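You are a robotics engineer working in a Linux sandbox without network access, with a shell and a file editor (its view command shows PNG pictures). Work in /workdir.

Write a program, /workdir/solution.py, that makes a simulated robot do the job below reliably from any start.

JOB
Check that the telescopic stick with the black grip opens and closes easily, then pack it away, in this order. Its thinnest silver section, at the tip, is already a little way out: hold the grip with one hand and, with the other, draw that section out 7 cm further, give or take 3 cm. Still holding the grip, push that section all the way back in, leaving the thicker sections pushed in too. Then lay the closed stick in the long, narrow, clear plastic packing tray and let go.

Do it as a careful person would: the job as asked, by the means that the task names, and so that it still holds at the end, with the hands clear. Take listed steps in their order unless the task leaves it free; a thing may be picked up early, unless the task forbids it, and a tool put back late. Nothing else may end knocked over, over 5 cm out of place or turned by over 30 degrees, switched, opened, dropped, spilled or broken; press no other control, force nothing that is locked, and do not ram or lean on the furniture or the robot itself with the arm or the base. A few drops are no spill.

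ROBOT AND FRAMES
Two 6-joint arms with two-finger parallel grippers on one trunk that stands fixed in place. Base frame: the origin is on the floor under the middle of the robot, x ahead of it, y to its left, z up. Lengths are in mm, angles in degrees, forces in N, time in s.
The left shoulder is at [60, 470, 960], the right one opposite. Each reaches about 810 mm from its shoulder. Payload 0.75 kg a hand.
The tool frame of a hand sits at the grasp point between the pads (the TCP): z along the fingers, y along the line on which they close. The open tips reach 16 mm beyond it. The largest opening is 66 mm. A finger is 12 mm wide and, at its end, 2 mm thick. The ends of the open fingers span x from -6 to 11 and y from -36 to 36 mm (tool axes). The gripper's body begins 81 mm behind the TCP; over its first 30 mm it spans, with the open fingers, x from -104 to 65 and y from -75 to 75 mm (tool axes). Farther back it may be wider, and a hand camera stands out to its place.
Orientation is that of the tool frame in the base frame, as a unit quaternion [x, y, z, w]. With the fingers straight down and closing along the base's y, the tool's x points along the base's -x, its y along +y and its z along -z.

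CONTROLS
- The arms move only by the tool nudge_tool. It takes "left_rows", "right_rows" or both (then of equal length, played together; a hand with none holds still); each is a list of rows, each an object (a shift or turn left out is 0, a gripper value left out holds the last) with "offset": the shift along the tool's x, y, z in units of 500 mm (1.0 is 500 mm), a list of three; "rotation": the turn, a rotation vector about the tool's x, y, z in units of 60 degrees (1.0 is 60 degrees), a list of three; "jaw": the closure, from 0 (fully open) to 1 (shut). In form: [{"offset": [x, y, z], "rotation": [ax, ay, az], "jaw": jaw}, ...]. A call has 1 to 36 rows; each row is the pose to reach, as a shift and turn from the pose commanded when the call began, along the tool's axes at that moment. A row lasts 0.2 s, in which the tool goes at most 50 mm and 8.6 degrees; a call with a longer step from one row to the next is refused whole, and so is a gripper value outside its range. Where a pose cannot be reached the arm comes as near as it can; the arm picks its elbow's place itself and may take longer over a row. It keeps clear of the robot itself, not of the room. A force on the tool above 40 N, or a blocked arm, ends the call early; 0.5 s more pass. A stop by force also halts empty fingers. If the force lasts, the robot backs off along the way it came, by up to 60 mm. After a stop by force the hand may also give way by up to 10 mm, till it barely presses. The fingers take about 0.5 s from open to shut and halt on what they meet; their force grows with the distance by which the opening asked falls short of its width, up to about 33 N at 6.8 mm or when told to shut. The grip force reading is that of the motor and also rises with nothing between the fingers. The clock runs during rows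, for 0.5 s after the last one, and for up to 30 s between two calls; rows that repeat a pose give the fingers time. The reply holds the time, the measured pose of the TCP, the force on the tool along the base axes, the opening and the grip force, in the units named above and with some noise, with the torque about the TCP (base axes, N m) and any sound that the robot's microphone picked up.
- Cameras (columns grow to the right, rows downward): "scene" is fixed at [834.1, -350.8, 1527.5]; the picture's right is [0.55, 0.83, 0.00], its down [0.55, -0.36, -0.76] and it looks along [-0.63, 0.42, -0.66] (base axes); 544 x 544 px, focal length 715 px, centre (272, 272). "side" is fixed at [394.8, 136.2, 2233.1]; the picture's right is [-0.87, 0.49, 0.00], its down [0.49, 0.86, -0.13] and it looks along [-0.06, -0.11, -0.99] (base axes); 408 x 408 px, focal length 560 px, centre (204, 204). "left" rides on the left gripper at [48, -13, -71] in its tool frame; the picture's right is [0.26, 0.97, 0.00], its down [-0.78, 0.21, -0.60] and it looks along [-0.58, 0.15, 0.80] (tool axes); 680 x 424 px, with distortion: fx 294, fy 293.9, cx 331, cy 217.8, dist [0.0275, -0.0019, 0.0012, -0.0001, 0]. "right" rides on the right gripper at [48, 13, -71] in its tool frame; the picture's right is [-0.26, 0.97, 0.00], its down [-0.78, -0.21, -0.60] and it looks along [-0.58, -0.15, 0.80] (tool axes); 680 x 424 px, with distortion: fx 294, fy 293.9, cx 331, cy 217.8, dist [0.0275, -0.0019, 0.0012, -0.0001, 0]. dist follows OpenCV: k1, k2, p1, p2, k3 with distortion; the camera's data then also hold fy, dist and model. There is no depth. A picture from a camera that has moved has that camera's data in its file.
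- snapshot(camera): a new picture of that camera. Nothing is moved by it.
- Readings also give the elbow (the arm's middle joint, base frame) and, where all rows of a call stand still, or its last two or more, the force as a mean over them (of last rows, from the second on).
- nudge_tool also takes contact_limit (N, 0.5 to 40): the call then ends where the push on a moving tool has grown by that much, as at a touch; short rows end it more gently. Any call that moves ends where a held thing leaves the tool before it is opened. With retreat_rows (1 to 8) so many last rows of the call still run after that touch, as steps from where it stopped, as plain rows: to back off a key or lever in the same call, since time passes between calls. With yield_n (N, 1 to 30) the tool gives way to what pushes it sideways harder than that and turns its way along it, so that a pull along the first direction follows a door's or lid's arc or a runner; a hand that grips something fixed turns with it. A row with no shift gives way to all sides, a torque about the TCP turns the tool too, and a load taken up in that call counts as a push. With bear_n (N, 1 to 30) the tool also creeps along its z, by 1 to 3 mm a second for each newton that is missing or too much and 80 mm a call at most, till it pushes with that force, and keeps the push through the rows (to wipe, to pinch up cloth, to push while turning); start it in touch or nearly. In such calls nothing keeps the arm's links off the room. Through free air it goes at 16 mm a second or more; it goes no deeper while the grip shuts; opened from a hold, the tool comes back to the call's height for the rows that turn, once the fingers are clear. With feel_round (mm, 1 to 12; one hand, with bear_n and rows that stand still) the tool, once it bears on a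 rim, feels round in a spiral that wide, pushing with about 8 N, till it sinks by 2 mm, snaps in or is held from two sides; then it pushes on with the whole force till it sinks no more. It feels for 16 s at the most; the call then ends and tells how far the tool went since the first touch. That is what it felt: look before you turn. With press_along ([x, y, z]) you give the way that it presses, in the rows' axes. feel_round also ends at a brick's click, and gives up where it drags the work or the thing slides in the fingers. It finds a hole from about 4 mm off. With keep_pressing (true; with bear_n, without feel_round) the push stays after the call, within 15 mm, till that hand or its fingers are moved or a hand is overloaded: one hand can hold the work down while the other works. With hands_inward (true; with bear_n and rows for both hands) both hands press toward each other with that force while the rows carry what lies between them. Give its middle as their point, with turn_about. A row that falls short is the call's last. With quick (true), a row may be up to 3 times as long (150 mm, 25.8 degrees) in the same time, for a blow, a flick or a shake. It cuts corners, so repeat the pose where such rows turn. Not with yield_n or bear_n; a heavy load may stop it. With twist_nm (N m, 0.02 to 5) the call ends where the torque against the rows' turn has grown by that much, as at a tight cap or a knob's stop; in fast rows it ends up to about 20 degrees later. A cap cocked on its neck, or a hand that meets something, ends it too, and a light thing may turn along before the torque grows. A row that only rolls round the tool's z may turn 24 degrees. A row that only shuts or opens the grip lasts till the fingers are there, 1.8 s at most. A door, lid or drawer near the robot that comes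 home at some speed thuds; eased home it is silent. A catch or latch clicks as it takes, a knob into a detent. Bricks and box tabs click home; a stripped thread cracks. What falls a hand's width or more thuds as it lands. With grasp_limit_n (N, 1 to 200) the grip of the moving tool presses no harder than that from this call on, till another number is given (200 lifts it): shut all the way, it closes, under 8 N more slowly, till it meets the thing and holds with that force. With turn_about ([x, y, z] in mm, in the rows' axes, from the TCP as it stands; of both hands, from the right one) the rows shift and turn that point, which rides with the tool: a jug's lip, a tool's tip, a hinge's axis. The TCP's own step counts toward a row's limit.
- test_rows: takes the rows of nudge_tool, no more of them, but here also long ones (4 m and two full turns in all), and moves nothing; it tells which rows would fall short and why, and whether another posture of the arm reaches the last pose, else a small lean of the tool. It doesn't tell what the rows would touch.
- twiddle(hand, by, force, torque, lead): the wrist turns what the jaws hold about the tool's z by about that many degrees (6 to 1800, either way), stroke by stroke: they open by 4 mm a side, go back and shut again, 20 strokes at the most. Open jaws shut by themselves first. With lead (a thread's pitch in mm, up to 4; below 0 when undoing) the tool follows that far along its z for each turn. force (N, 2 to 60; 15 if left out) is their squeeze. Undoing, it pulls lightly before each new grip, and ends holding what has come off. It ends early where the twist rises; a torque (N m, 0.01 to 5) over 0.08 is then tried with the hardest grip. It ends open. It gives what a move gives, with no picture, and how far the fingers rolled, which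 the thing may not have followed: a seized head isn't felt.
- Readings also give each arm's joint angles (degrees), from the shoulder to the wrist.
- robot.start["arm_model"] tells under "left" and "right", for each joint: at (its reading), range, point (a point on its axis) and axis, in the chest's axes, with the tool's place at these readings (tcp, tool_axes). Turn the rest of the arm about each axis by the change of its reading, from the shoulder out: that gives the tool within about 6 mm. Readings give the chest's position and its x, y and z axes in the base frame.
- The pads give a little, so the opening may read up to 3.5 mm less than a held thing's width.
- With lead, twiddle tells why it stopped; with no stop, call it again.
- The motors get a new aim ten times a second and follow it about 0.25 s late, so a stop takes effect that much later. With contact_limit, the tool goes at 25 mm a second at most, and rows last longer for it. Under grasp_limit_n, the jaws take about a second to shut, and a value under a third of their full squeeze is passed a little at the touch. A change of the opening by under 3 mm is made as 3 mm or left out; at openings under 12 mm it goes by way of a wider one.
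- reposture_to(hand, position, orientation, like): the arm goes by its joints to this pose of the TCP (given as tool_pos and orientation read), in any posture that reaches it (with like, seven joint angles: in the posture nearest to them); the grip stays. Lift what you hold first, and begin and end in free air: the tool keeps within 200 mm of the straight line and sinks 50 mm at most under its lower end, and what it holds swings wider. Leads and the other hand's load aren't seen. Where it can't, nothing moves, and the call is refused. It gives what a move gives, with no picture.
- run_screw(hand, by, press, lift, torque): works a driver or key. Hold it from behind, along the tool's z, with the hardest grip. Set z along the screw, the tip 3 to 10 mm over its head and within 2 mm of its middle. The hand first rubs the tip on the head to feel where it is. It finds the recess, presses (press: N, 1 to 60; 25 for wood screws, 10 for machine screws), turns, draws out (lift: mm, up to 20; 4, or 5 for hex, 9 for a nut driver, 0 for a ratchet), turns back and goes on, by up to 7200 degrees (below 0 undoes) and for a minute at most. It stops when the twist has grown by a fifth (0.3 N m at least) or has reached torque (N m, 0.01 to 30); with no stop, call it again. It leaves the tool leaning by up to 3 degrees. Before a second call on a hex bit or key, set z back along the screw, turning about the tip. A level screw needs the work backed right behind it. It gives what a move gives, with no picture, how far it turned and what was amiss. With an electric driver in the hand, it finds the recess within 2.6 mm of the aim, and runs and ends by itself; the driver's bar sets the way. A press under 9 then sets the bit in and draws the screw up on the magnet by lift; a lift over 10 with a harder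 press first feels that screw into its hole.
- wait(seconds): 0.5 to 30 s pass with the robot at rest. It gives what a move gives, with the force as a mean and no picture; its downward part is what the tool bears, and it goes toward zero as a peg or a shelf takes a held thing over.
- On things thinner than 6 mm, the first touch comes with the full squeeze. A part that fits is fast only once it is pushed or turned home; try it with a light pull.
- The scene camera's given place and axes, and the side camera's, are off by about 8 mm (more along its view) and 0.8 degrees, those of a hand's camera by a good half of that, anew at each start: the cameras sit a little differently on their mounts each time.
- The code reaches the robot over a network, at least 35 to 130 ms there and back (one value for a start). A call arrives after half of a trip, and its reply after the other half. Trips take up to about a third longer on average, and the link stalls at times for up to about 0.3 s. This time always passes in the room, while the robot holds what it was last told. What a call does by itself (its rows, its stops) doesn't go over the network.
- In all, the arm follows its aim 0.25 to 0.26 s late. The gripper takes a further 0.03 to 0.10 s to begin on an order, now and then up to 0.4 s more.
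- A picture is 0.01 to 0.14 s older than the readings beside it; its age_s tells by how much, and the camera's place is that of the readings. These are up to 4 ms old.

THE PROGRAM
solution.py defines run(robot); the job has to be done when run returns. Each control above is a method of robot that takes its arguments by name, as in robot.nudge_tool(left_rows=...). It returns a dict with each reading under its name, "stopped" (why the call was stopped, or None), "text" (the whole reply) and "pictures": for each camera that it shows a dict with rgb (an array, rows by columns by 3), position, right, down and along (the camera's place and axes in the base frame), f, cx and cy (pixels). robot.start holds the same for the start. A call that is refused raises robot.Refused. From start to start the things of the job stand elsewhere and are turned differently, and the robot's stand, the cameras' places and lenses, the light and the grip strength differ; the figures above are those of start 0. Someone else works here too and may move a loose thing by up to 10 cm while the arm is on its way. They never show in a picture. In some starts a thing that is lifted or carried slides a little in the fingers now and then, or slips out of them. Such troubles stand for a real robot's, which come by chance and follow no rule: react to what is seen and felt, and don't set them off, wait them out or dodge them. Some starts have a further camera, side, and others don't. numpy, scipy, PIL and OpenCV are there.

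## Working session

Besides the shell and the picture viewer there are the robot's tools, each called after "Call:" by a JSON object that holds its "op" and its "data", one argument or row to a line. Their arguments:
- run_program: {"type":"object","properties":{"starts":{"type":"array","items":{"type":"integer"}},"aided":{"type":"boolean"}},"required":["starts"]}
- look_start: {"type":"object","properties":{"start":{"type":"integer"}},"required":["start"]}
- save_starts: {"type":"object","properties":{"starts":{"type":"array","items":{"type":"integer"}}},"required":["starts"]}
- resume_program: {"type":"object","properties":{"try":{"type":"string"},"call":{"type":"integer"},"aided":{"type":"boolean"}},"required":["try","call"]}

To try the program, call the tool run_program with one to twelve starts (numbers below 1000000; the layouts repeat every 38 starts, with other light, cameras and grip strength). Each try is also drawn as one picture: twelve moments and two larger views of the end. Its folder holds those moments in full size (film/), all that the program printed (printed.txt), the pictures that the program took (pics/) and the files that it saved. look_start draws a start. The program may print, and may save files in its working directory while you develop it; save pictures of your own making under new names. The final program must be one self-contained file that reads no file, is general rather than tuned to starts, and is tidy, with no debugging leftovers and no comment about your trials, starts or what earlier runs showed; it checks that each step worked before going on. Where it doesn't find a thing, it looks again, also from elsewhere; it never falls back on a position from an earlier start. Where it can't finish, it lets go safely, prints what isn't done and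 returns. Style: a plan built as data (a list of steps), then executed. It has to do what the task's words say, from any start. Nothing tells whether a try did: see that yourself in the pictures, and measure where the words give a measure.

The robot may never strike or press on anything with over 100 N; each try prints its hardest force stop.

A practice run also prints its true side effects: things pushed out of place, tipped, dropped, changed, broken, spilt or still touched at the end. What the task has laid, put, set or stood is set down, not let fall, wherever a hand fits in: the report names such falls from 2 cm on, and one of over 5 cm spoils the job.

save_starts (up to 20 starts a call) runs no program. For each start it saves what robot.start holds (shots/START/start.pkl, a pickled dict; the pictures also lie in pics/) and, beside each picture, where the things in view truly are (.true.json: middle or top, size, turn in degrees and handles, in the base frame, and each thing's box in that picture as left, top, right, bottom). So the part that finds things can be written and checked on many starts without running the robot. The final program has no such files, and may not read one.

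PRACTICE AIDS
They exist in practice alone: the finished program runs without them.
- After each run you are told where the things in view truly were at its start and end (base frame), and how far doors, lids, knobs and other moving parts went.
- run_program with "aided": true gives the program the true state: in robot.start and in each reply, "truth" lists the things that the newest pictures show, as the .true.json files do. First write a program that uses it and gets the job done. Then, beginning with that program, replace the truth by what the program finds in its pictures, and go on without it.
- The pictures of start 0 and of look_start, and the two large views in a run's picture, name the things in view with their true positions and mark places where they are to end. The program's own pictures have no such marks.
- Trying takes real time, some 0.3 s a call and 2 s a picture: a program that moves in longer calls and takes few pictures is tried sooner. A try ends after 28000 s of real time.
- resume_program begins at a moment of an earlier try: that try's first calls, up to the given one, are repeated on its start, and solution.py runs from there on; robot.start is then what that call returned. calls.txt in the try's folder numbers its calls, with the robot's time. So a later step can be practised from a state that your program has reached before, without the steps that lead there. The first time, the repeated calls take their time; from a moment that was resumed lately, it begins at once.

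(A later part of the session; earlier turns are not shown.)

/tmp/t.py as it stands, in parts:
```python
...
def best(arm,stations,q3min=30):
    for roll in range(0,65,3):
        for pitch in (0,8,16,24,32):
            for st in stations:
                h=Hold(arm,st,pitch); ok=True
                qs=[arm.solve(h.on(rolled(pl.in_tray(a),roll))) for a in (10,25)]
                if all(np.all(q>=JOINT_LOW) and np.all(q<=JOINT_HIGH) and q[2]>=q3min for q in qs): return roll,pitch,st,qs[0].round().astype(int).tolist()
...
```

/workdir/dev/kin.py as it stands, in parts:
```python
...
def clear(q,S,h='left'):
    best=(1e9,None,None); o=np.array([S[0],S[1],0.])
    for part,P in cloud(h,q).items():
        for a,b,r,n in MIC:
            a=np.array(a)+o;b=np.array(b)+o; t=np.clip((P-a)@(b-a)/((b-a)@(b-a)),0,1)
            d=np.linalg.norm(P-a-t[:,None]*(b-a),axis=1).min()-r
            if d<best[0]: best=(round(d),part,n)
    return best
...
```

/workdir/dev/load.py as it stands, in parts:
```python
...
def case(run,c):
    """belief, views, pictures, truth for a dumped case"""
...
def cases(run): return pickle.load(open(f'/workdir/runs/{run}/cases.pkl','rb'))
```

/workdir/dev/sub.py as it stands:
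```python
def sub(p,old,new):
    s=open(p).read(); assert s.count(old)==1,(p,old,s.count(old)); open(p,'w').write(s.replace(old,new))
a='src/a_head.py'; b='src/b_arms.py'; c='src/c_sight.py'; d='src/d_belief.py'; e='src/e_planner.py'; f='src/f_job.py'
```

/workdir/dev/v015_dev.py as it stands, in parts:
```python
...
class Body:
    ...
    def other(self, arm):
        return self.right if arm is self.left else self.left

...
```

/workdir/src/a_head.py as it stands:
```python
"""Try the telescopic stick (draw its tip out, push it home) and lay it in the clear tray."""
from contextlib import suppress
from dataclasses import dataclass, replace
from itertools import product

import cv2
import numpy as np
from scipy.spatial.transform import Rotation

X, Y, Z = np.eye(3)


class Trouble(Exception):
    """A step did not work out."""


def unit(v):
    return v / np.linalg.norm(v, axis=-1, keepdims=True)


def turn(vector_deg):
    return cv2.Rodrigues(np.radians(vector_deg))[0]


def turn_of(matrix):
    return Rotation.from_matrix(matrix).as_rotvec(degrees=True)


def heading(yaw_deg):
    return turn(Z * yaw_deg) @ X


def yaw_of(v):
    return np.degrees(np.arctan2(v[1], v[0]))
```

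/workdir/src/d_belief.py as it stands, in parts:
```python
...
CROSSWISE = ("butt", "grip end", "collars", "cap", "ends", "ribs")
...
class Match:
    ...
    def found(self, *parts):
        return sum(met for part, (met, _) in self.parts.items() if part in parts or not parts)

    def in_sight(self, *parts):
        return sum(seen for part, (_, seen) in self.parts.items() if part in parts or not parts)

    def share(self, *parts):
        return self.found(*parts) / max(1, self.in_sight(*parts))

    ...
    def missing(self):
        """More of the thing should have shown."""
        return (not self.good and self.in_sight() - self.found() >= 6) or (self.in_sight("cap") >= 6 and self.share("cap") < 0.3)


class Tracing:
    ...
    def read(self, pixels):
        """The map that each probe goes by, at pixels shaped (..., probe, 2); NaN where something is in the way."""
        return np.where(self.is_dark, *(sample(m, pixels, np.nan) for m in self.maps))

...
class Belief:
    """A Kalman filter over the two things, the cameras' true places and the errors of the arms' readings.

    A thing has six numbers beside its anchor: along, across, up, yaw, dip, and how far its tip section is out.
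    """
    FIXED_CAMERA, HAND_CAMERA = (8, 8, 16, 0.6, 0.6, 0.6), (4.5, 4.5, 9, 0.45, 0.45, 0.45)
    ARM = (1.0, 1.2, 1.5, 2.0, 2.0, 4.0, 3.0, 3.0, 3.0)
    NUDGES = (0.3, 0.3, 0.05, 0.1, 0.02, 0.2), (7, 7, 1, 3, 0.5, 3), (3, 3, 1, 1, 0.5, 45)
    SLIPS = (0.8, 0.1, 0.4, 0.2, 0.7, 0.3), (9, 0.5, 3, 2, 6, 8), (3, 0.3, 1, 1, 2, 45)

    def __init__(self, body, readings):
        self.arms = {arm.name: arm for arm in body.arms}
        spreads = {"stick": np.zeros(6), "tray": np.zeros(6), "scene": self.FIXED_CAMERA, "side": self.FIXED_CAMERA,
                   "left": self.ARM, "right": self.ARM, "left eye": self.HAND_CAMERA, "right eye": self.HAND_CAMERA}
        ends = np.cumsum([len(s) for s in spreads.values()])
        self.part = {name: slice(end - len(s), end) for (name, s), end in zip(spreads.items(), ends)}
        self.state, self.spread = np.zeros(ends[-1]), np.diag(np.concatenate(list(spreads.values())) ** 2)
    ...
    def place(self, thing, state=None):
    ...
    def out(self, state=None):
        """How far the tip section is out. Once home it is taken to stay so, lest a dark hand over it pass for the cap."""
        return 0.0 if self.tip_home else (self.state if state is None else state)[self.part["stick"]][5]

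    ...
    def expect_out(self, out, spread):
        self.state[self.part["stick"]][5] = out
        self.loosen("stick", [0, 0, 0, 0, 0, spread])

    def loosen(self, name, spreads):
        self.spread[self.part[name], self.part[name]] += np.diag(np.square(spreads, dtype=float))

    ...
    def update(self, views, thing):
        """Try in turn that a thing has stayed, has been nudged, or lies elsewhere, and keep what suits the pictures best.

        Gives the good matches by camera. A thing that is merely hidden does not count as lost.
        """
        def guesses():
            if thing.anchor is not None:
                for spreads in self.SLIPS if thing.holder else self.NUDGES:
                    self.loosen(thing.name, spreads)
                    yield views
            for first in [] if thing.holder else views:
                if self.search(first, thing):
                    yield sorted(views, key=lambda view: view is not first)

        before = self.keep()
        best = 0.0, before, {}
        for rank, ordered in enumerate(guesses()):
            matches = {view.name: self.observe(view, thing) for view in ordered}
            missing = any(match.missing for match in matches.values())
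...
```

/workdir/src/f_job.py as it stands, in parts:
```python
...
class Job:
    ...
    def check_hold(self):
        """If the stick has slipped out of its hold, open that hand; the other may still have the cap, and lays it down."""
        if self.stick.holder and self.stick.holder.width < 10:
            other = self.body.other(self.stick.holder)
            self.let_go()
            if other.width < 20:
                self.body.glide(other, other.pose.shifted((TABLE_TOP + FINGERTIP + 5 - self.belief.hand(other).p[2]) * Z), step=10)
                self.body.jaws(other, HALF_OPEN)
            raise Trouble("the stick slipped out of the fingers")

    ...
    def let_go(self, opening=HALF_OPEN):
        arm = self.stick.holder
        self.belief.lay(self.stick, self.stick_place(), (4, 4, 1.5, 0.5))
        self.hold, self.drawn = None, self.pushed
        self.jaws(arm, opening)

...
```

View /tmp/m2.png

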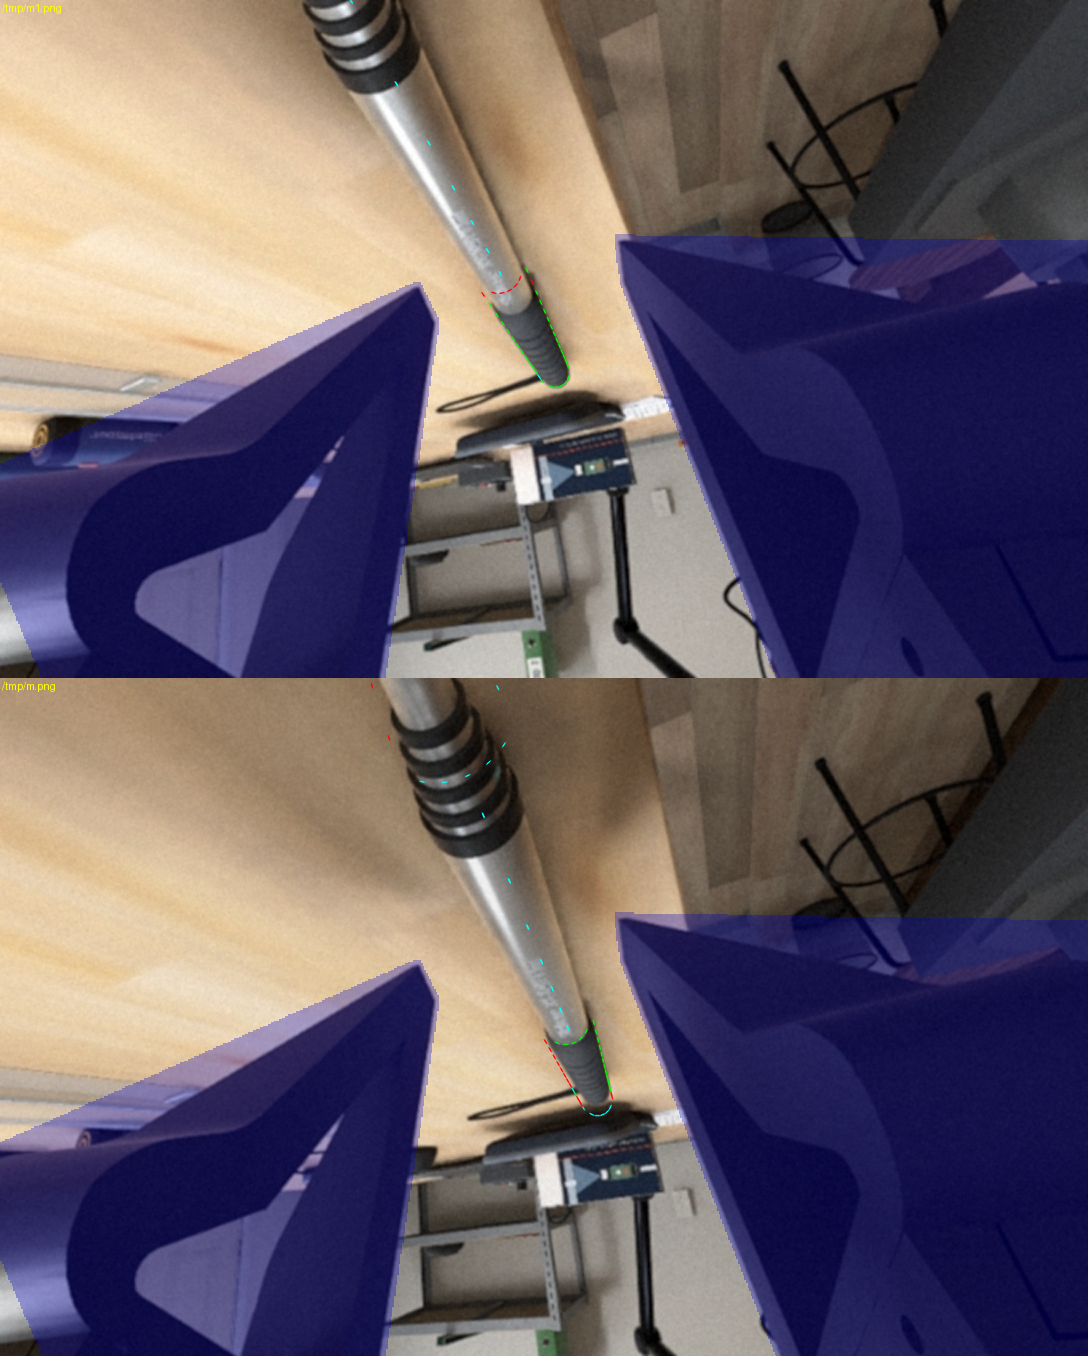

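```bash
cd /workdir && python3 - <<'EOF'
exec(open('dev/sub.py').read())
sub(d,", (7, 7, 1, 3, 0.5, 3), (3, 3, 1, 1, 0.5, 45)\n",", (7, 7, 1, 3, 0.5, 3)\n")
sub(d,"""    ARM = (1.0, 1.2, 1.5, 2.0, 2.0, 4.0, 3.0, 3.0, 3.0)
""","""    ARM, ARM_AMISS = (1.0, 1.2, 1.5, 2.0, 2.0, 4.0, 4.0, 4.0, 3.0), (0.5, 0.5, 0.5, 1.5, 1.5, 1.5, 9.0, 9.0, 4.0)
""")
sub(d,"""        return (not self.good and self.in_sight() - self.found() >= 6) or (self.in_sight("cap") >= 6 and self.share("cap") < 0.3)
""","""        return (not self.good and self.in_sight() - self.found() >= 6) or any(
            self.in_sight(part) >= least and self.share(part) < 0.3 for part, least in (("cap", 6), ("grip end", 5)))
""")
sub(d,"""        \"\"\"Try in turn that a thing has stayed, has been nudged, or lies elsewhere, and keep what suits the pictures best.

        Gives the good matches by camera. A thing that is merely hidden does not count as lost.
        \"\"\"
        def guesses():
            if thing.anchor is not None:
                for spreads in self.SLIPS if thing.holder else self.NUDGES:
                    self.loosen(thing.name, spreads)
                    yield views
""","""        \"\"\"Try in turn that a thing has stayed, that it or a hand is somewhat off, or that it lies elsewhere.

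        Keeps what suits the pictures best, and gives the good matches by camera. A thing that is merely hidden is not lost.
        \"\"\"
        def guesses():
            free_hands = [view.name for view in views if self.arms.get(view.name) not in (None, thing.holder)]
            for rank, spreads in enumerate(() if thing.anchor is None else self.SLIPS if thing.holder else self.NUDGES):
                self.loosen(thing.name, spreads)
                for name in free_hands if rank and thing is self.stick else ():
                    self.loosen(name, self.ARM_AMISS)
                yield views
""")
sub(f,"""            self.let_go()
            if other.width < 20:
""","""            self.let_go()
            if other.width < 20:
                self.belief.expect_out(self.belief.out(), 30)
""")
EOF
cat > dev/upd.py <<'EOF'
exec(open('/workdir/dev/load.py').read())
run=sys.argv[1]
_obs=Belief.observe; L=[]
def obs(s,v,t): m=_obs(s,v,t); L.append(f"{v.name}:{'' if m.good else 'BAD '}{m.found()}/{m.in_sight()} x{m.found(*CROSSWISE)}/{m.in_sight(*CROSSWISE)} s{m.surprise:.1f}"); return m
Belief.observe=obs
for at in map(int,sys.argv[2:]):
    c=[c for c in cases(run) if c['at']==at and c['thing']=='stick'][0]
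    bel,views,pics,T=case(run,c); L.clear(); t=time.time(); g=bel.update(views,bel.stick)
    print(at,list(g),bel.place(bel.stick).p,round(bel.out(),1),T['stick']['centre'],'right',bel.state[bel.part['right']],f'{time.time()-t:.1f}s\n  ',' | '.join(L))
EOF
python3 dev/upd.py 020_start22 47 51 55 61
```

```text
47 ['right', 'scene', 'side'] [442.4 175.4 940.6] 36.1 [456.0, 182.0, 940.0] right [ -0.3  -0.7  -0.    4.2  -1.8  -2.4 -10.9 -21.2  -2.5] 0.4s
   right:30/37 x5/10 s1.3 | scene:43/44 x15/16 s0.4 | side:45/46 x17/18 s0.3 | right:43/45 x17/18 s2.8 | scene:41/41 x13/13 s1.6 | side:44/45 x16/17 s0.4
51 ['right', 'scene', 'side'] [442.7 175.9 940.7] 35.4 [456.0, 182.0, 940.0] right [ -0.1  -0.9   0.1   4.4  -1.5  -1.8  -7.8 -21.9  -3.3] 0.3s
   right:33/40 x7/13 s1.2 | scene:42/42 x14/14 s0.4 | side:42/42 x14/14 s0.3 | right:46/47 x20/20 s2.7 | scene:45/46 x17/18 s1.5 | side:42/42 x14/14 s0.3
55 ['right', 'scene', 'side'] [442.6 175.3 940.6] 35.4 [456.0, 182.0, 940.0] right [  0.1  -0.7  -0.2   4.1  -1.6  -1.8  -7.8 -24.2  -3.6] 0.3s
   right:32/39 x7/12 s0.7 | scene:39/39 x11/11 s0.2 | side:44/44 x16/16 s0.3 | right:47/47 x20/20 s2.5 | scene:42/42 x14/14 s1.6 | side:44/44 x16/16 s0.4
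61 ['right', 'scene', 'side'] [442.6 175.4 940.6] 35.4 [456.0, 182.0, 940.0] right [  0.1  -0.6  -0.3   4.2  -1.5  -1.8  -7.7 -23.6  -3.7] 0.3s
   right:BAD 18/33 x5/7 s1.7 | scene:42/42 x14/14 s0.3 | side:42/43 x14/15 s0.2 | right:48/50 x22/23 s2.4 | scene:43/44 x15/16 s1.5 | side:42/43 x14/15 s0.3
```

```bash
cd /workdir && ls && cat dev/build.sh && wc -l src/*.py
```

```text
__pycache__
dev
dump.py
dump2.py
pics
runs
shots
solution.py
src
start0
#!/bin/bash
# usage: dev/build.sh [extra files]   (no extras = final program)
cd /workdir
cat src/*.py "$@" > solution.py && python3 -m py_compile solution.py && wc -l solution.py
   36 src/a_head.py
  222 src/b_arms.py
  130 src/c_sight.py
  385 src/d_belief.py
  174 src/e_planner.py
  391 src/f_job.py
 1338 total
```

```bash
cd /workdir && cat src/a_head.py src/b_arms.py
```

```text
"""Try the telescopic stick (draw its tip out, push it home) and lay it in the clear tray."""
from contextlib import suppress
from dataclasses import dataclass, replace
from itertools import product

import cv2
import numpy as np
from scipy.spatial.transform import Rotation

X, Y, Z = np.eye(3)


class Trouble(Exception):
    """A step did not work out."""


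def unit(v):
    return v / np.linalg.norm(v, axis=-1, keepdims=True)


def turn(vector_deg):
    return cv2.Rodrigues(np.radians(vector_deg))[0]


def turn_of(matrix):
    return Rotation.from_matrix(matrix).as_rotvec(degrees=True)


def heading(yaw_deg):
    return turn(Z * yaw_deg) @ X


def yaw_of(v):
    return np.degrees(np.arctan2(v[1], v[0]))


# ---------------------------------------------------------------- arms

UPPER_ARM, ELBOW_OFFSET, FOREARM, WRIST_TO_TCP = 300.0, 59.55, 300.0, 200.0
JOINT_LOW = np.array([-170, -95, 24, -170, 14, -168])
JOINT_HIGH = np.array([170, 66, 172, 170, 116, 168])
HAND_TO_TOOL = np.array([[0.0, 0, 1], [0, 1, 0], [-1, 0, 0]])
COMPLIANCE = np.array([0, 0.4, 0.25, 0, 0, 0])     # degrees per N m
USUAL_PLAY = np.array([0.25, 1.7, 0.65, 0.3, 0.2, 0.3])
FULL_OPENING = 66.0
FINGERTIP = 16.0


@dataclass
class Pose:
    p: np.ndarray
    R: np.ndarray

    def __matmul__(self, other):
        return Pose(self.p + self.R @ other.p, self.R @ other.R)

    def inverse(self):
        return Pose(-self.R.T @ self.p, self.R.T)

    def carry(self, points):
        return self.p + points @ self.R.T

    def shifted(self, by):
        return Pose(self.p + by, self.R)

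    def gap(self, other):
        """Distance (mm) and angle (degrees) to another pose."""
        return np.linalg.norm(other.p - self.p), np.linalg.norm(turn_of(self.R.T @ other.R))

    def towards(self, other, share):
        return Pose(self.p + share * (other.p - self.p), self.R @ turn(share * turn_of(self.R.T @ other.R)))


def off_by(pose, goal):
    """The distance between two poses, in which height counts for less."""
    return np.linalg.norm((goal.p - pose.p) * [1, 1, 0.7])


def straddling(yaw, pitch):
    """Tool axes for fingers that close across a level line, with the camera looking and the fingers leaning along it."""
    return turn(Z * yaw) @ turn(-Y * pitch) @ np.diag([-1.0, 1, -1])


def as_row(origin, pose):
    move = origin.inverse() @ pose
    return {"offset": (move.p / 500).tolist(), "rotation": (turn_of(move.R) / 60).tolist()}


def shoulder_load(q):
    """Friction grows as the arm leans forward."""
    return 1 + 0.8 * np.sin(np.radians(max(q[1], 0)))


class Arm:
    """Kinematics of one arm, and the commands that get it to a pose in spite of the friction in its joints."""

    def __init__(self, name, readings):
        self.name = name
        self.sign = -1 if name == "left" else 1
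        self.shoulder = np.array(readings["arm_model"][name]["point"][1]) + [0, 0, readings["chest position"][2]]
        self.play, self.lead = np.zeros(6), np.zeros(6)
        self.wary = False
        self.read(readings)

    def read(self, readings):
        self.pose = Pose(np.array(readings[self.name + "_tool_pos"], float),
                         Rotation.from_quat(readings[self.name + "_orientation"]).as_matrix())
        self.width, self.force = readings[self.name + "_gripper_width"], np.array(readings[self.name + "_ft_force"])
        self.joints = self.solve(self.pose)

    def recover(self):
        """After a stop, the load on shoulder and elbow tells how far their commands lie off."""
        def wrist(q):
            return self.tool(q).carry(-WRIST_TO_TCP * Z)

        torques = np.array([wrist(self.joints + e) - wrist(self.joints) for e in np.eye(6)]) @ self.force / np.radians(1000)
        self.lead, self.wary = np.clip(-COMPLIANCE * torques, -self.play_at(self.joints) / 2, self.play_at(self.joints) / 2), True

    def play_at(self, q):
        """How far each joint's command can move before the joint does."""
        return self.play * shoulder_load(q)

    def links(self, q):
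        """Top corner of the upper arm, and the tool's pose."""
        waist = turn(Z * self.sign * q[0])
        upper, fore = waist @ turn(Y * q[1]), waist @ turn(Y * (q[1] + q[2] - 90))
        corner = self.shoulder + upper[:, 2] * UPPER_ARM
        wrist = corner + upper[:, 0] * ELBOW_OFFSET + fore[:, 0] * FOREARM
        hand = fore @ turn(X * self.sign * q[3]) @ turn(Y * q[4]) @ turn(X * self.sign * q[5])
        return corner, Pose(wrist + hand[:, 0] * WRIST_TO_TCP, hand @ HAND_TO_TOOL)

    def tool(self, q):
        return self.links(q)[1]

    def solve(self, pose):
        """Joint angles for a pose; the arm is straight where the pose is too far."""
        wrist = pose.p - pose.R[:, 2] * WRIST_TO_TCP - self.shoulder
        span, upper = np.linalg.norm(wrist), np.hypot(UPPER_ARM, ELBOW_OFFSET)
        rise = np.degrees(np.arcsin(wrist[2] / span))
        at_shoulder, at_wrist = (np.degrees(np.arccos(min(1.0, (a * a + span * span - b * b) / (2 * a * span))))
                                 for a, b in ((upper, FOREARM), (FOREARM, upper)))
        lean = 90 - np.degrees(np.arctan2(ELBOW_OFFSET, UPPER_ARM)) - rise - at_shoulder
        bend = 90 - lean - rise + at_wrist
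        fore = turn(Z * yaw_of(wrist)) @ turn(Y * (lean + bend - 90))
        roll, pitch, spin = Rotation.from_matrix(fore.T @ pose.R @ HAND_TO_TOOL.T).as_euler("XYX", degrees=True)
        return np.array([self.sign * yaw_of(wrist), lean, bend, self.sign * roll, pitch, self.sign * spin])

    def line(self, pose, step):
        """Joint angles along the straight way to a pose."""
        distance, angle = self.pose.gap(pose)
        count = int(np.ceil(max(distance / step, angle / min(5.5, step / 4), 1)))
        return [self.solve(self.pose.towards(pose, k / count)) for k in range(1, count + 1)]

    def swing(self, q):
        """Joint angles along an even turn of all joints to q."""
        start = self.joints
        fine = [self.tool(start + (q - start) * share) for share in np.linspace(0, 1, 21)]
        distance, angle = 20 * np.max([a.gap(b) for a, b in zip(fine, fine[1:])], axis=0)
        count = int(np.ceil(max(distance / 28, angle / 5.5, 1)))
        return [start + (q - start) * k / count for k in range(1, count + 1)]

    def legs(self, path):
        """Where the arm is nearly straight, the friction of shoulder and elbow together reads as a collision.

        So in short moves, and in all moves once the arm has been stopped, they take turns, the lifting one first.
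        """
        legs = [[self.joints]]
        take_turns = self.wary or abs(path[-1][1] - self.joints[1]) < 3
        for before, q in zip([self.joints] + path, path):
            change = q - before
            if take_turns and change[1] * change[2] < 0 and min(abs(change[1:3])) > 0.04 and q[2] < 58:
                count, lifting = int(np.ceil(abs(change[1]) / 2)), 1 if change[1] < 0 else 2
                lift = change[lifting] / count * (np.eye(6)[lifting] - np.eye(6)[4])
                for foot in before + np.outer(np.arange(count), change / count):
                    legs += [[foot, foot + lift], [foot + lift, foot + change / count]]
                legs.append([q])
            else:
                legs[-1].append(q)
        return [leg for leg in legs if len(leg) > 1]

    def commands(self, legs, vigour):
        """The tool's commanded poses from the present one on: a moving joint is led by half its play, and then let rest."""
        joints = []
        for leg in legs:
            lead = np.zeros(6)
            for before, q in zip(leg, leg[1:]):
                lead = np.where(np.abs(q - before) > 0.04, np.sign(q - before) * vigour * self.play_at(q) / 2, lead)
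                joints.append(q + lead)
            joints.append(joints[-1])
        poses = [self.tool(self.joints + self.lead)]
        for pose in map(self.tool, joints + [legs[-1][-1]]):
            previous = poses[-1]
            distance, angle = previous.gap(pose)
            parts = int(np.ceil(max(distance / 48, angle / 8.2, 1)))
            poses += [previous.towards(pose, part / parts) for part in range(1, parts + 1)]
        return poses


class Body:
    """Moves the two arms. Each motion gives the reason why it ended early, or None."""

    def __init__(self, robot):
        self.robot = robot
        self.left, self.right = Arm("left", robot.start), Arm("right", robot.start)
        self.arms = (self.left, self.right)

    def other(self, arm):
        return self.right if arm is self.left else self.left

    def send(self, arm, rows):
        reply = self.robot.nudge_tool(**{arm.name + "_rows": rows})
        for each in self.arms:
            each.read(reply)
        stopped = reply["stopped"] or ("out of reach" if "out of reach" in reply["text"] else None)
        if stopped:
            arm.recover()
        return stopped

    def follow(self, arm, legs, vigour=1.0):
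        poses, arm.lead = arm.commands(legs, vigour), np.zeros(6)
        for first in range(0, len(poses) - 1, 36):
            stopped = self.send(arm, [as_row(poses[first], pose) for pose in poses[first + 1:first + 37]])
            if stopped:
                return stopped
        return None

    def glide(self, arm, pose, step=28.0, straight=False, vigour=1.0):
        """Move a hand along a line."""
        path = arm.line(pose, step)
        if np.any(path[-1] < JOINT_LOW - 4) or np.any(path[-1] > JOINT_HIGH + 3):
            return "out of reach"
        return self.follow(arm, [[arm.joints] + path] if straight else arm.legs(path), vigour)

    def swing(self, arm, posture):
        return self.follow(arm, arm.legs(arm.swing(posture)))

    def settle(self, arm, pose, within=1.5, step=28.0):
        """Go to a pose through free air, and correct until the readings are there."""
        for vigour in (0.9, 0.8, 0.8, 0.7, 0.7):
            stopped = self.glide(arm, pose, step, vigour=vigour)
            if stopped or (off_by(arm.pose, pose) < within and arm.pose.gap(pose)[1] < 0.45 * within):
                break
        return stopped

    def jaws(self, arm, opening):
        row = {"offset": [0, 0, 0], "rotation": [0, 0, 0], "jaw": float(np.clip(1 - opening / FULL_OPENING, 0, 1))}
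        return self.send(arm, [row, row])

    def measure_play(self, arm):
        """Rock the joints to and fro: what a joint falls short on the way back is its play."""
        rock = np.array([1.5, -4.0, -3.0, 2.0, 2.5, 2.0])
        for way in (1, -1):
            start = arm.joints
            if self.follow(arm, [[start + way * rock * share for share in np.linspace(0, 1, 4)]]):
                return
        measured = (np.abs(rock) - np.abs(arm.joints - start)) / shoulder_load(start)
        arm.play = (USUAL_PLAY + np.clip(measured, 0.5 * USUAL_PLAY, 1.6 * USUAL_PLAY)) / 2
        arm.lead = -np.sign(rock) * arm.play_at(start) / 2
```

```bash
cd /workdir && cat src/c_sight.py src/e_planner.py
```

```text
# ---------------------------------------------------------------- pictures and shapes

TABLE_TOP = 930.0
DARK_EDGE, PALE_LINE, PALE_PATCH = range(3)
PROBE = np.dtype([("part", "U12"), ("kind", int), ("slides", bool), ("point", float, 3), ("outward", float, 3),
                  ("tangent", float, 3), ("inner", float), ("outer", float), ("half", float)])

# The stick, in mm from the middle of its thickest section toward the tip: (from, to, radius there, radius here).
GRIP = (-134.2, 13.4, 10.15, 10.15)
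COLLARS = (132.6, 152.4, 8.85, 5.2)
CAP = (157.0, 167.8, 7.0, 7.0)
TUBE_RADIUS, TIP_RADIUS = 8.2, 4.3
STICK_REAR, STICK_FRONT = -140.0, 174.0

# The tray, in mm from the middle of its foot.
TRAY_HALF_LENGTH, TRAY_HALF_WIDTH, TRAY_HEIGHT = 163.7, 17.2, 14.6
TRAY_RIBS, RIB_HEIGHT, TRAY_FLOOR = (-110.0, -20.0, 70.0, 135.0), 2.7, 4.3

# A finger's outline in tool axes, y counted from its pad: front edge, the two corners of its end, back edge.
FINGER = np.array([[12.5, 17.5, -20.0], [5.7, 0.3, 16.0], [-4.5, 0.1, 16.0], [-20.0, 4.3, -30.0]])


class View:
    """One picture, as maps of how dark and how colourless each pixel is compared with the wooden top."""

    def __init__(self, name, picture):
        self.name = name
        axes = np.column_stack([picture["right"], picture["down"], picture["along"]])
        self.given = Pose(np.array(picture["position"], float), Rotation.from_matrix(axes).as_matrix())
        self.focal = np.array([picture["f"], picture.get("fy") or picture["f"]])
        self.centre = np.array([picture["cx"], picture["cy"]])
        self.bulge = picture["dist"][:2] if picture.get("dist") is not None else (0.0, 0.0)
        rgb = cv2.GaussianBlur(np.asarray(picture["rgb"], np.float32), (0, 0), 0.7)
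        red, blue = rgb[..., 0], rgb[..., 2]
        warmth, chroma = 2 * red - blue, (red - blue) / (red + blue + 10)
        wood = (chroma > 0.1) & (red > 0.6 * np.percentile(red, 97))
        wood_warmth, wood_chroma = (np.median(m[wood]) if wood.any() else d for m, d in ((warmth, 280), (chroma, 0.25)))
        self.dark = np.clip((1 - np.sqrt(np.clip(warmth / wood_warmth, 0, 1))) / 0.7, 0, 1).astype(np.float32)
        self.pale = (np.clip(1 - chroma / wood_chroma, -0.2, 1) * np.clip((0.62 - self.dark) / 0.15, 0, 1)).astype(np.float32)

    def pixels(self, points):
        """Where points, given in the camera's axes, show in the picture."""
        flat = np.clip(points[..., :2] / np.maximum(points[..., 2:], 2.0), -4, 4)
        r2 = np.minimum((flat ** 2).sum(-1, keepdims=True), 3.0)
        return self.centre + self.focal * flat * (1 + self.bulge[0] * r2 + self.bulge[1] * r2 * r2)


def sample(image, pixels, beyond=0.0):
    grid = pixels.reshape(-1, pixels.shape[-2], 2).astype(np.float32)
    return cv2.remap(image, grid, None, cv2.INTER_LINEAR, borderValue=beyond).reshape(pixels.shape[:-1])


def probes(part, kind, points, outward, tangent, inner, outer, half=0.0):
    """Points on an outline, each with the distances at which the thing and its surroundings are expected."""
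    made = np.zeros(len(points), PROBE)
    for name, value in zip(PROBE.names, (part, kind, part == "cap", points, outward, tangent, inner, outer, half)):
        made[name] = value
    return made


def radius_at(station):
    return GRIP[2] if station < GRIP[1] else TUBE_RADIUS if station < COLLARS[0] else CAP[2]


def stick_outline(eye, out):
    """Probes of the stick as seen from `eye` (in its own axes), with its tip section `out` mm out."""
    near = unit(eye * [0, 1, 1])
    across = np.cross(X, near)

    def radial(angles):
        return np.outer(np.cos(angles), near) + np.outer(np.sin(angles), across)

    def sides(part, shape, count, shift):
        start, end, r0, r1 = shape
        slope = (r1 - r0) / (end - start)
        graze = np.arccos(np.clip((r0 + slope * (eye[0] - shift - start)) / (eye @ near), -0.8, 0.8))
        along = (np.arange(count) + 0.5) / count * (end - start)
        return [probes(part, DARK_EDGE, np.outer(start + along, X) + np.outer(r0 + slope * along, way), way,
                       unit(X + slope * way), r1 / 2, 5.0) for way in radial([graze, -graze])]

    def end(part, at, facing, radius, neck, shift):
        angles = np.radians([-45, -22, 0, 22, 45])
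        if (eye[0] - shift - at) * facing < 0 or neck:
            radius = radius if (eye[0] - shift - at) * facing < 0 else neck
            return probes(part, DARK_EDGE, at * X + radius * radial(angles), facing * X, radial(angles + np.pi / 2), 4.0, 6.0)
        ways = -radial(np.radians([-65, -50, 50, 65]))
        return probes(part, DARK_EDGE, at * X + radius * ways, ways, np.cross(X, ways), 3.0, 5.0)

    tube = np.outer(np.linspace(GRIP[1] + 10, COLLARS[0] - 10, 7), X) + 0.7 * TUBE_RADIUS * near
    return np.concatenate([
        *sides("grip", GRIP, 14, 0), *sides("collars", COLLARS, 3, 0), *sides("cap", CAP, 3, out),
        end("butt", GRIP[0], -1, GRIP[2] - 1, 0, 0), end("grip end", GRIP[1], 1, GRIP[3] - 0.5, TUBE_RADIUS, 0),
        end("collars", COLLARS[0], -1, COLLARS[2], TUBE_RADIUS, 0), end("cap", CAP[1], 1, CAP[3], 0, out),
        *([end("collars", COLLARS[1], 1, COLLARS[3], TIP_RADIUS, 0)] if out > 12 else []),
        *(probes("tube", PALE_PATCH, tube, way * across, X, 0.0, TUBE_RADIUS + 6) for way in (1, -1))])


def tray_outline(eye, out):
    made = []
    for way in (1, -1):
        side = np.outer(np.linspace(-0.95, 0.95, 20) * TRAY_HALF_LENGTH, X) + [0, way * TRAY_HALF_WIDTH, TRAY_HEIGHT]
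        end = np.outer(np.linspace(-11, 11, 6), Y) + [way * TRAY_HALF_LENGTH, 0, TRAY_HEIGHT]
        ribs = np.array([[x, y * way, RIB_HEIGHT] for x in TRAY_RIBS for y in (-8, -2, 5)])
        made += [probes("rim", PALE_LINE, side, way * Y, X, 5.0, 7.0, 1.0),
                 probes("ends", PALE_LINE, end, way * X, Y, 5.0, 9.0, 1.0),
                 probes("ribs", PALE_LINE, ribs, way * X, Y, 0.0, 10.0, 3.0)]
    return np.concatenate(made)


def finger_corners(opening, way):
    return (FINGER + Y * opening / 2) * [1, way, 1]


def finger_hull(opening, way):
    root = np.array([[24.0, 3, -42], [22, 34, -42], [-34, 8, -70], [-34, 34, -70]])
    return np.vstack([finger_corners(opening, way), (root + Y * opening / 2) * [1, way, 1]])


def finger_outline(opening):
    made = []
    for way in (1, -1):
        front, first, second, back = finger_corners(opening, way)
        for part, start, end, shares, outward in (("front", first, front, np.linspace(0.08, 0.6, 7), X + Z / 3),
                                                  ("end", first, second, np.linspace(0.25, 0.75, 4), -way * Y + Z),
                                                  ("back", second, back, np.linspace(0.08, 0.6, 7), -way * Y)):
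            made.append(probes(f"{part} {way}", DARK_EDGE, start + np.outer(shares, end - start), unit(outward),
                               unit(end - start), 3.0, 4.0))
    return np.concatenate(made)


# ---------------------------------------------------------------- choosing holds and places

DRAW = 70.0
BALANCE, CAP_STATION = 20.0, 161.0
HOVER = 35.0
CARRY_HEIGHT = TABLE_TOP + 37
LOW_ELBOW = 1192.0      # a microphone hangs over the left shoulder: that arm works stretched, with its elbow low
RIGHTMOST_TIP = -330.0
REGRASP_COST = 20.0


def rolled(pose, roll):
    return Pose(pose.p, pose.R @ turn(X * roll))


@dataclass(frozen=True)
class Hold:
    """A hand across the stick, its fingertips `bite` past the axis. The left looks toward the tip, the right toward the butt."""
    arm: Arm
    station: float
    pitch: float
    bite: float = 8.0

    def on(self, stick):
        """The hand's pose for a pose of the stick."""
        axes, lean = straddling(0 if self.arm.name == "left" else 180, self.pitch), np.radians(self.pitch)
        behind = FINGERTIP + (5.5 * abs(np.sin(lean)) - self.bite) / np.cos(lean)
        return stick @ Pose(self.station * X - behind * axes[:, 2], axes)

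    @property
    def nose(self):
        """How far the hand's body juts out along the stick, the way it looks."""
        lean = np.radians(self.pitch)
        return 104 * np.cos(lean) - (75 if self.pitch > 0 else 135) * np.sin(lean)


def cheapest(options, cost):
    """The option of least cost, with that cost; the cost is infinite where none will do."""
    return min(((option, cost(option)) for option in options), key=lambda pair: pair[1], default=(None, np.inf))


class Planner:
    def __init__(self, body, belief):
        self.left, self.right, self.belief = body.left, body.right, belief

    def strain(self, arm, *poses):
        """A cost for postures near the joints' limits or with the left elbow high; infinite if out of reach."""
        joints = np.array([self.belief.joints_for(arm, pose) for pose in poses])
        margin = min((joints - JOINT_LOW).min(), (JOINT_HIGH - joints).min())
        if margin < 0:
            return np.inf
        elbow = max(arm.links(q)[0][2] for q in joints) if arm is self.left else 0
        return 1.5 * max(0.0, 8 - margin) + max(0.0, elbow - LOW_ELBOW)

    def pick_cost(self, hold, stick):
        hand = hold.on(stick)
        cramped = max(0.0, 34 - self.belief.gap_to_tray(stick.carry(hold.station * X)))
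        return self.strain(hold.arm, hand, hand.shifted(HOVER * Z)) + cramped

    def fitted(self, hold, stick):
        """The hold, and the opening on the way down, that keep the fingers off the table and the tray's walls."""
        axis = stick.carry(hold.station * X)
        gap = self.belief.gap_to_tray(axis)
        bite = np.clip(axis[2] - TABLE_TOP - (TRAY_HEIGHT - 4 if gap == 0 else 2), 4, hold.bite)
        clear_above = axis[2] - bite > TABLE_TOP + TRAY_HEIGHT + 2
        return replace(hold, bite=bite), 44.0 if clear_above else np.clip(2 * gap - 18, 27, 44)

    # ---- at the tray

    def in_tray(self, above=0.0):
        """The pose of the closed stick in the tray, with its tip toward the robot's right."""
        tray = self.belief.place(self.belief.tray)
        along = -np.sign(tray.R[1, 0]) * tray.R[:, 0]
        middle = tray.p - along * (STICK_REAR + STICK_FRONT) / 2
        return lying(middle[0], middle[1], yaw_of(along), TABLE_TOP + TRAY_FLOOR + GRIP[2] + above)

    def release_place(self, roll, higher=0.0):
        """Where the stick is let go: the fingers do not fit into the tray, and the lower one just clears its rim."""
        return rolled(self.in_tray(9.5 + abs(roll) / 7 + higher) @ Pose(-Y * roll / 14, np.eye(3)), roll)

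    def roll_in_tray(self, arm, hand_for):
        """The least roll about the stick with which a hand gets it to the tray, and its cost."""
        return cheapest(range(-12, 51, 4), lambda roll: roll ** 2 / 25 + self.strain(
            arm, hand_for(self.release_place(roll)), hand_for(self.release_place(roll, 15))))

    def carrying_holds(self):
        """Holds near enough to the balance point for the stick not to droop, each with its cost at the tray."""
        holds = [Hold(self.left, station, pitch) for station in (-12, -28) for pitch in range(-8, 33, 8)]
        holds += [Hold(self.right, station, pitch) for station in (32, 46, 60) for pitch in range(0, 33, 8)]
        return {hold: self.roll_in_tray(hold.arm, hold.on)[1] + 0.1 * abs(hold.station - BALANCE) + hold.pitch ** 2 / 130
                for hold in holds}

    def grips(self):
        """The left hand's holds on the grip that leave room for the other hand, at their cost with or without a new hold later."""
        holds = self.carrying_holds()
        later = min(min(holds.values()), 100) + REGRASP_COST
        return {hold: min(cost, later + hold.pitch ** 2 / 130) for hold, cost in holds.items()
                if hold.arm is self.left and hold.station + hold.nose <= 85}

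    def watching(self, arm):
        """A posture in which a free hand's camera sees its own end of the tray."""
        stick = self.in_tray()
        way, station = (1, STICK_REAR) if arm is self.left else (-1, STICK_FRONT)
        end, along = stick.carry(station * X), yaw_of(way * stick.R[:, 0])

        def pose(option):
            aside, back, pitch = option
            return Pose(end - back * heading(along + way * aside) + 65 * Z, straddling(along + way * aside, pitch))

        option, cost = cheapest(product(range(-20, 71, 10), (45, 75, 105, 150, 200), (0, 15, 28)),
                                lambda o: self.strain(arm, pose(o)) + 0.2 * abs(o[0]) + 0.15 * o[1] + 0.1 * abs(o[2] - 15)
                                + 0.2 * max(0.0, RIGHTMOST_TIP - pose(o).p[1]))
        return self.belief.joints_for(arm, pose(option)) if cost < 60 else None

    # ---- between the table's edge and the tray

    def direct_hold(self, holds, stick):
        """The best hold on the stick as it lies, and what it costs beyond the best of all."""
        hold, cost = cheapest(holds, lambda hold: holds[hold] + self.pick_cost(hold, stick))
        return hold, cost - min(holds.values()) if np.isfinite(cost) else cost

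    def work_place(self, holds, stick, way_cost):
        """A place on the bare table where one of the best holds is easily taken."""
        edge, best = self.belief.table_edge(), sorted(holds, key=holds.get)[:4]

        def cost(place):
            easy = min(holds[hold] + self.pick_cost(hold, place) for hold in best)
            return easy if np.isinf(easy) else (
                easy + way_cost(place) + 0.02 * stick.gap(place)[0] + 0.05 * abs(place.p[0] - edge - 110)
                + np.interp(self.belief.stick_gap(place), (0, 20, 50), (60, 9, 0))
                + 0.2 * max(0.0, RIGHTMOST_TIP + CAP_STATION + DRAW + 30 - place.p[1]))

        places = product((60, 85, 110, 135, 160, 200, 240), range(-190, 220, 12), (-90, -100))
        return cheapest((lying(edge + inward, y, yaw) for inward, y, yaw in places), cost)

    def in_the_way(self, stick, place):
        """Whether the stick would meet the tray if it were slid to a place."""
        room = np.clip(self.belief.stick_gap(stick) - 3, 1, 22)
        return min(self.belief.stick_gap(stick.towards(place, share)) for share in (0, 0.25, 0.5, 0.75, 1)) < room

    def stroke(self, stick, goal):
        """The hold that gets the stick farthest toward a goal, and the place it gets to.

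        A hold far from the balance point can only slide the stick, and so cannot take it past the tray.
        """
        holds = [Hold(self.right, *option) for option in product((-20, 32, 60, 90, 118), (8, 20, 32))]
        holds += [Hold(self.left, *option) for option in product((-75, -45, -20, 0, 32, 60, 90), (-20, -10, 0, 12, 24))]
        nearest = self.belief.table_edge() + 55
        places = [stick.towards(goal, share).shifted(-X * back) for share in np.linspace(0.1, 1, 19) for back in (0, 25, 50)]
        places = [(place, self.in_the_way(stick, place)) for place in places if place.p[0] > nearest and self.belief.stick_gap(place) > 14]
        starts = {hold: self.pick_cost(hold, stick) + 0.04 * abs(hold.station - BALANCE) + hold.pitch ** 2 / 300 for hold in holds}
        options = [(hold, place) for hold in sorted(holds, key=starts.get)[:16] for place, blocked in places
                   if not blocked or abs(hold.station - BALANCE) < 50]
        option, cost = cheapest(options, lambda o: starts[o[0]] + self.pick_cost(*o) + 0.25 * o[1].gap(goal)[0])
        return option if np.isfinite(cost) else None

    def presenting(self, grip, hand_for, stick, farthest):
        """Where to hold the stick out, and the right hand's pitch, so that it gets to the cap all the way."""
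        def cost(option):
            place, pitch = option
            shut, drawn = Hold(self.right, CAP_STATION, pitch), Hold(self.right, CAP_STATION + farthest, pitch)
            if grip.station + grip.nose + shut.nose + 25 > CAP_STATION:
                return np.inf
            return (self.strain(self.left, hand_for(place)) + 0.03 * stick.gap(place)[0] + 0.1 * stick.gap(place)[1]
                    + self.strain(self.right, shut.on(place), shut.on(place).shifted(HOVER * Z), drawn.on(place))
                    + 0.2 * max(0.0, RIGHTMOST_TIP - drawn.on(place).p[1]) + 0.1 * pitch
                    + 0.3 * max(0.0, 30 - self.belief.stick_gap(place)))

        edge = self.belief.table_edge()
        places = [lying(edge + inward, stick.p[1] + aside, -90, CARRY_HEIGHT)
                  for inward in range(70, 231, 20) for aside in range(-120, 100, 15)]
        return cheapest(product(places, (16, 24, 32)), cost)
```

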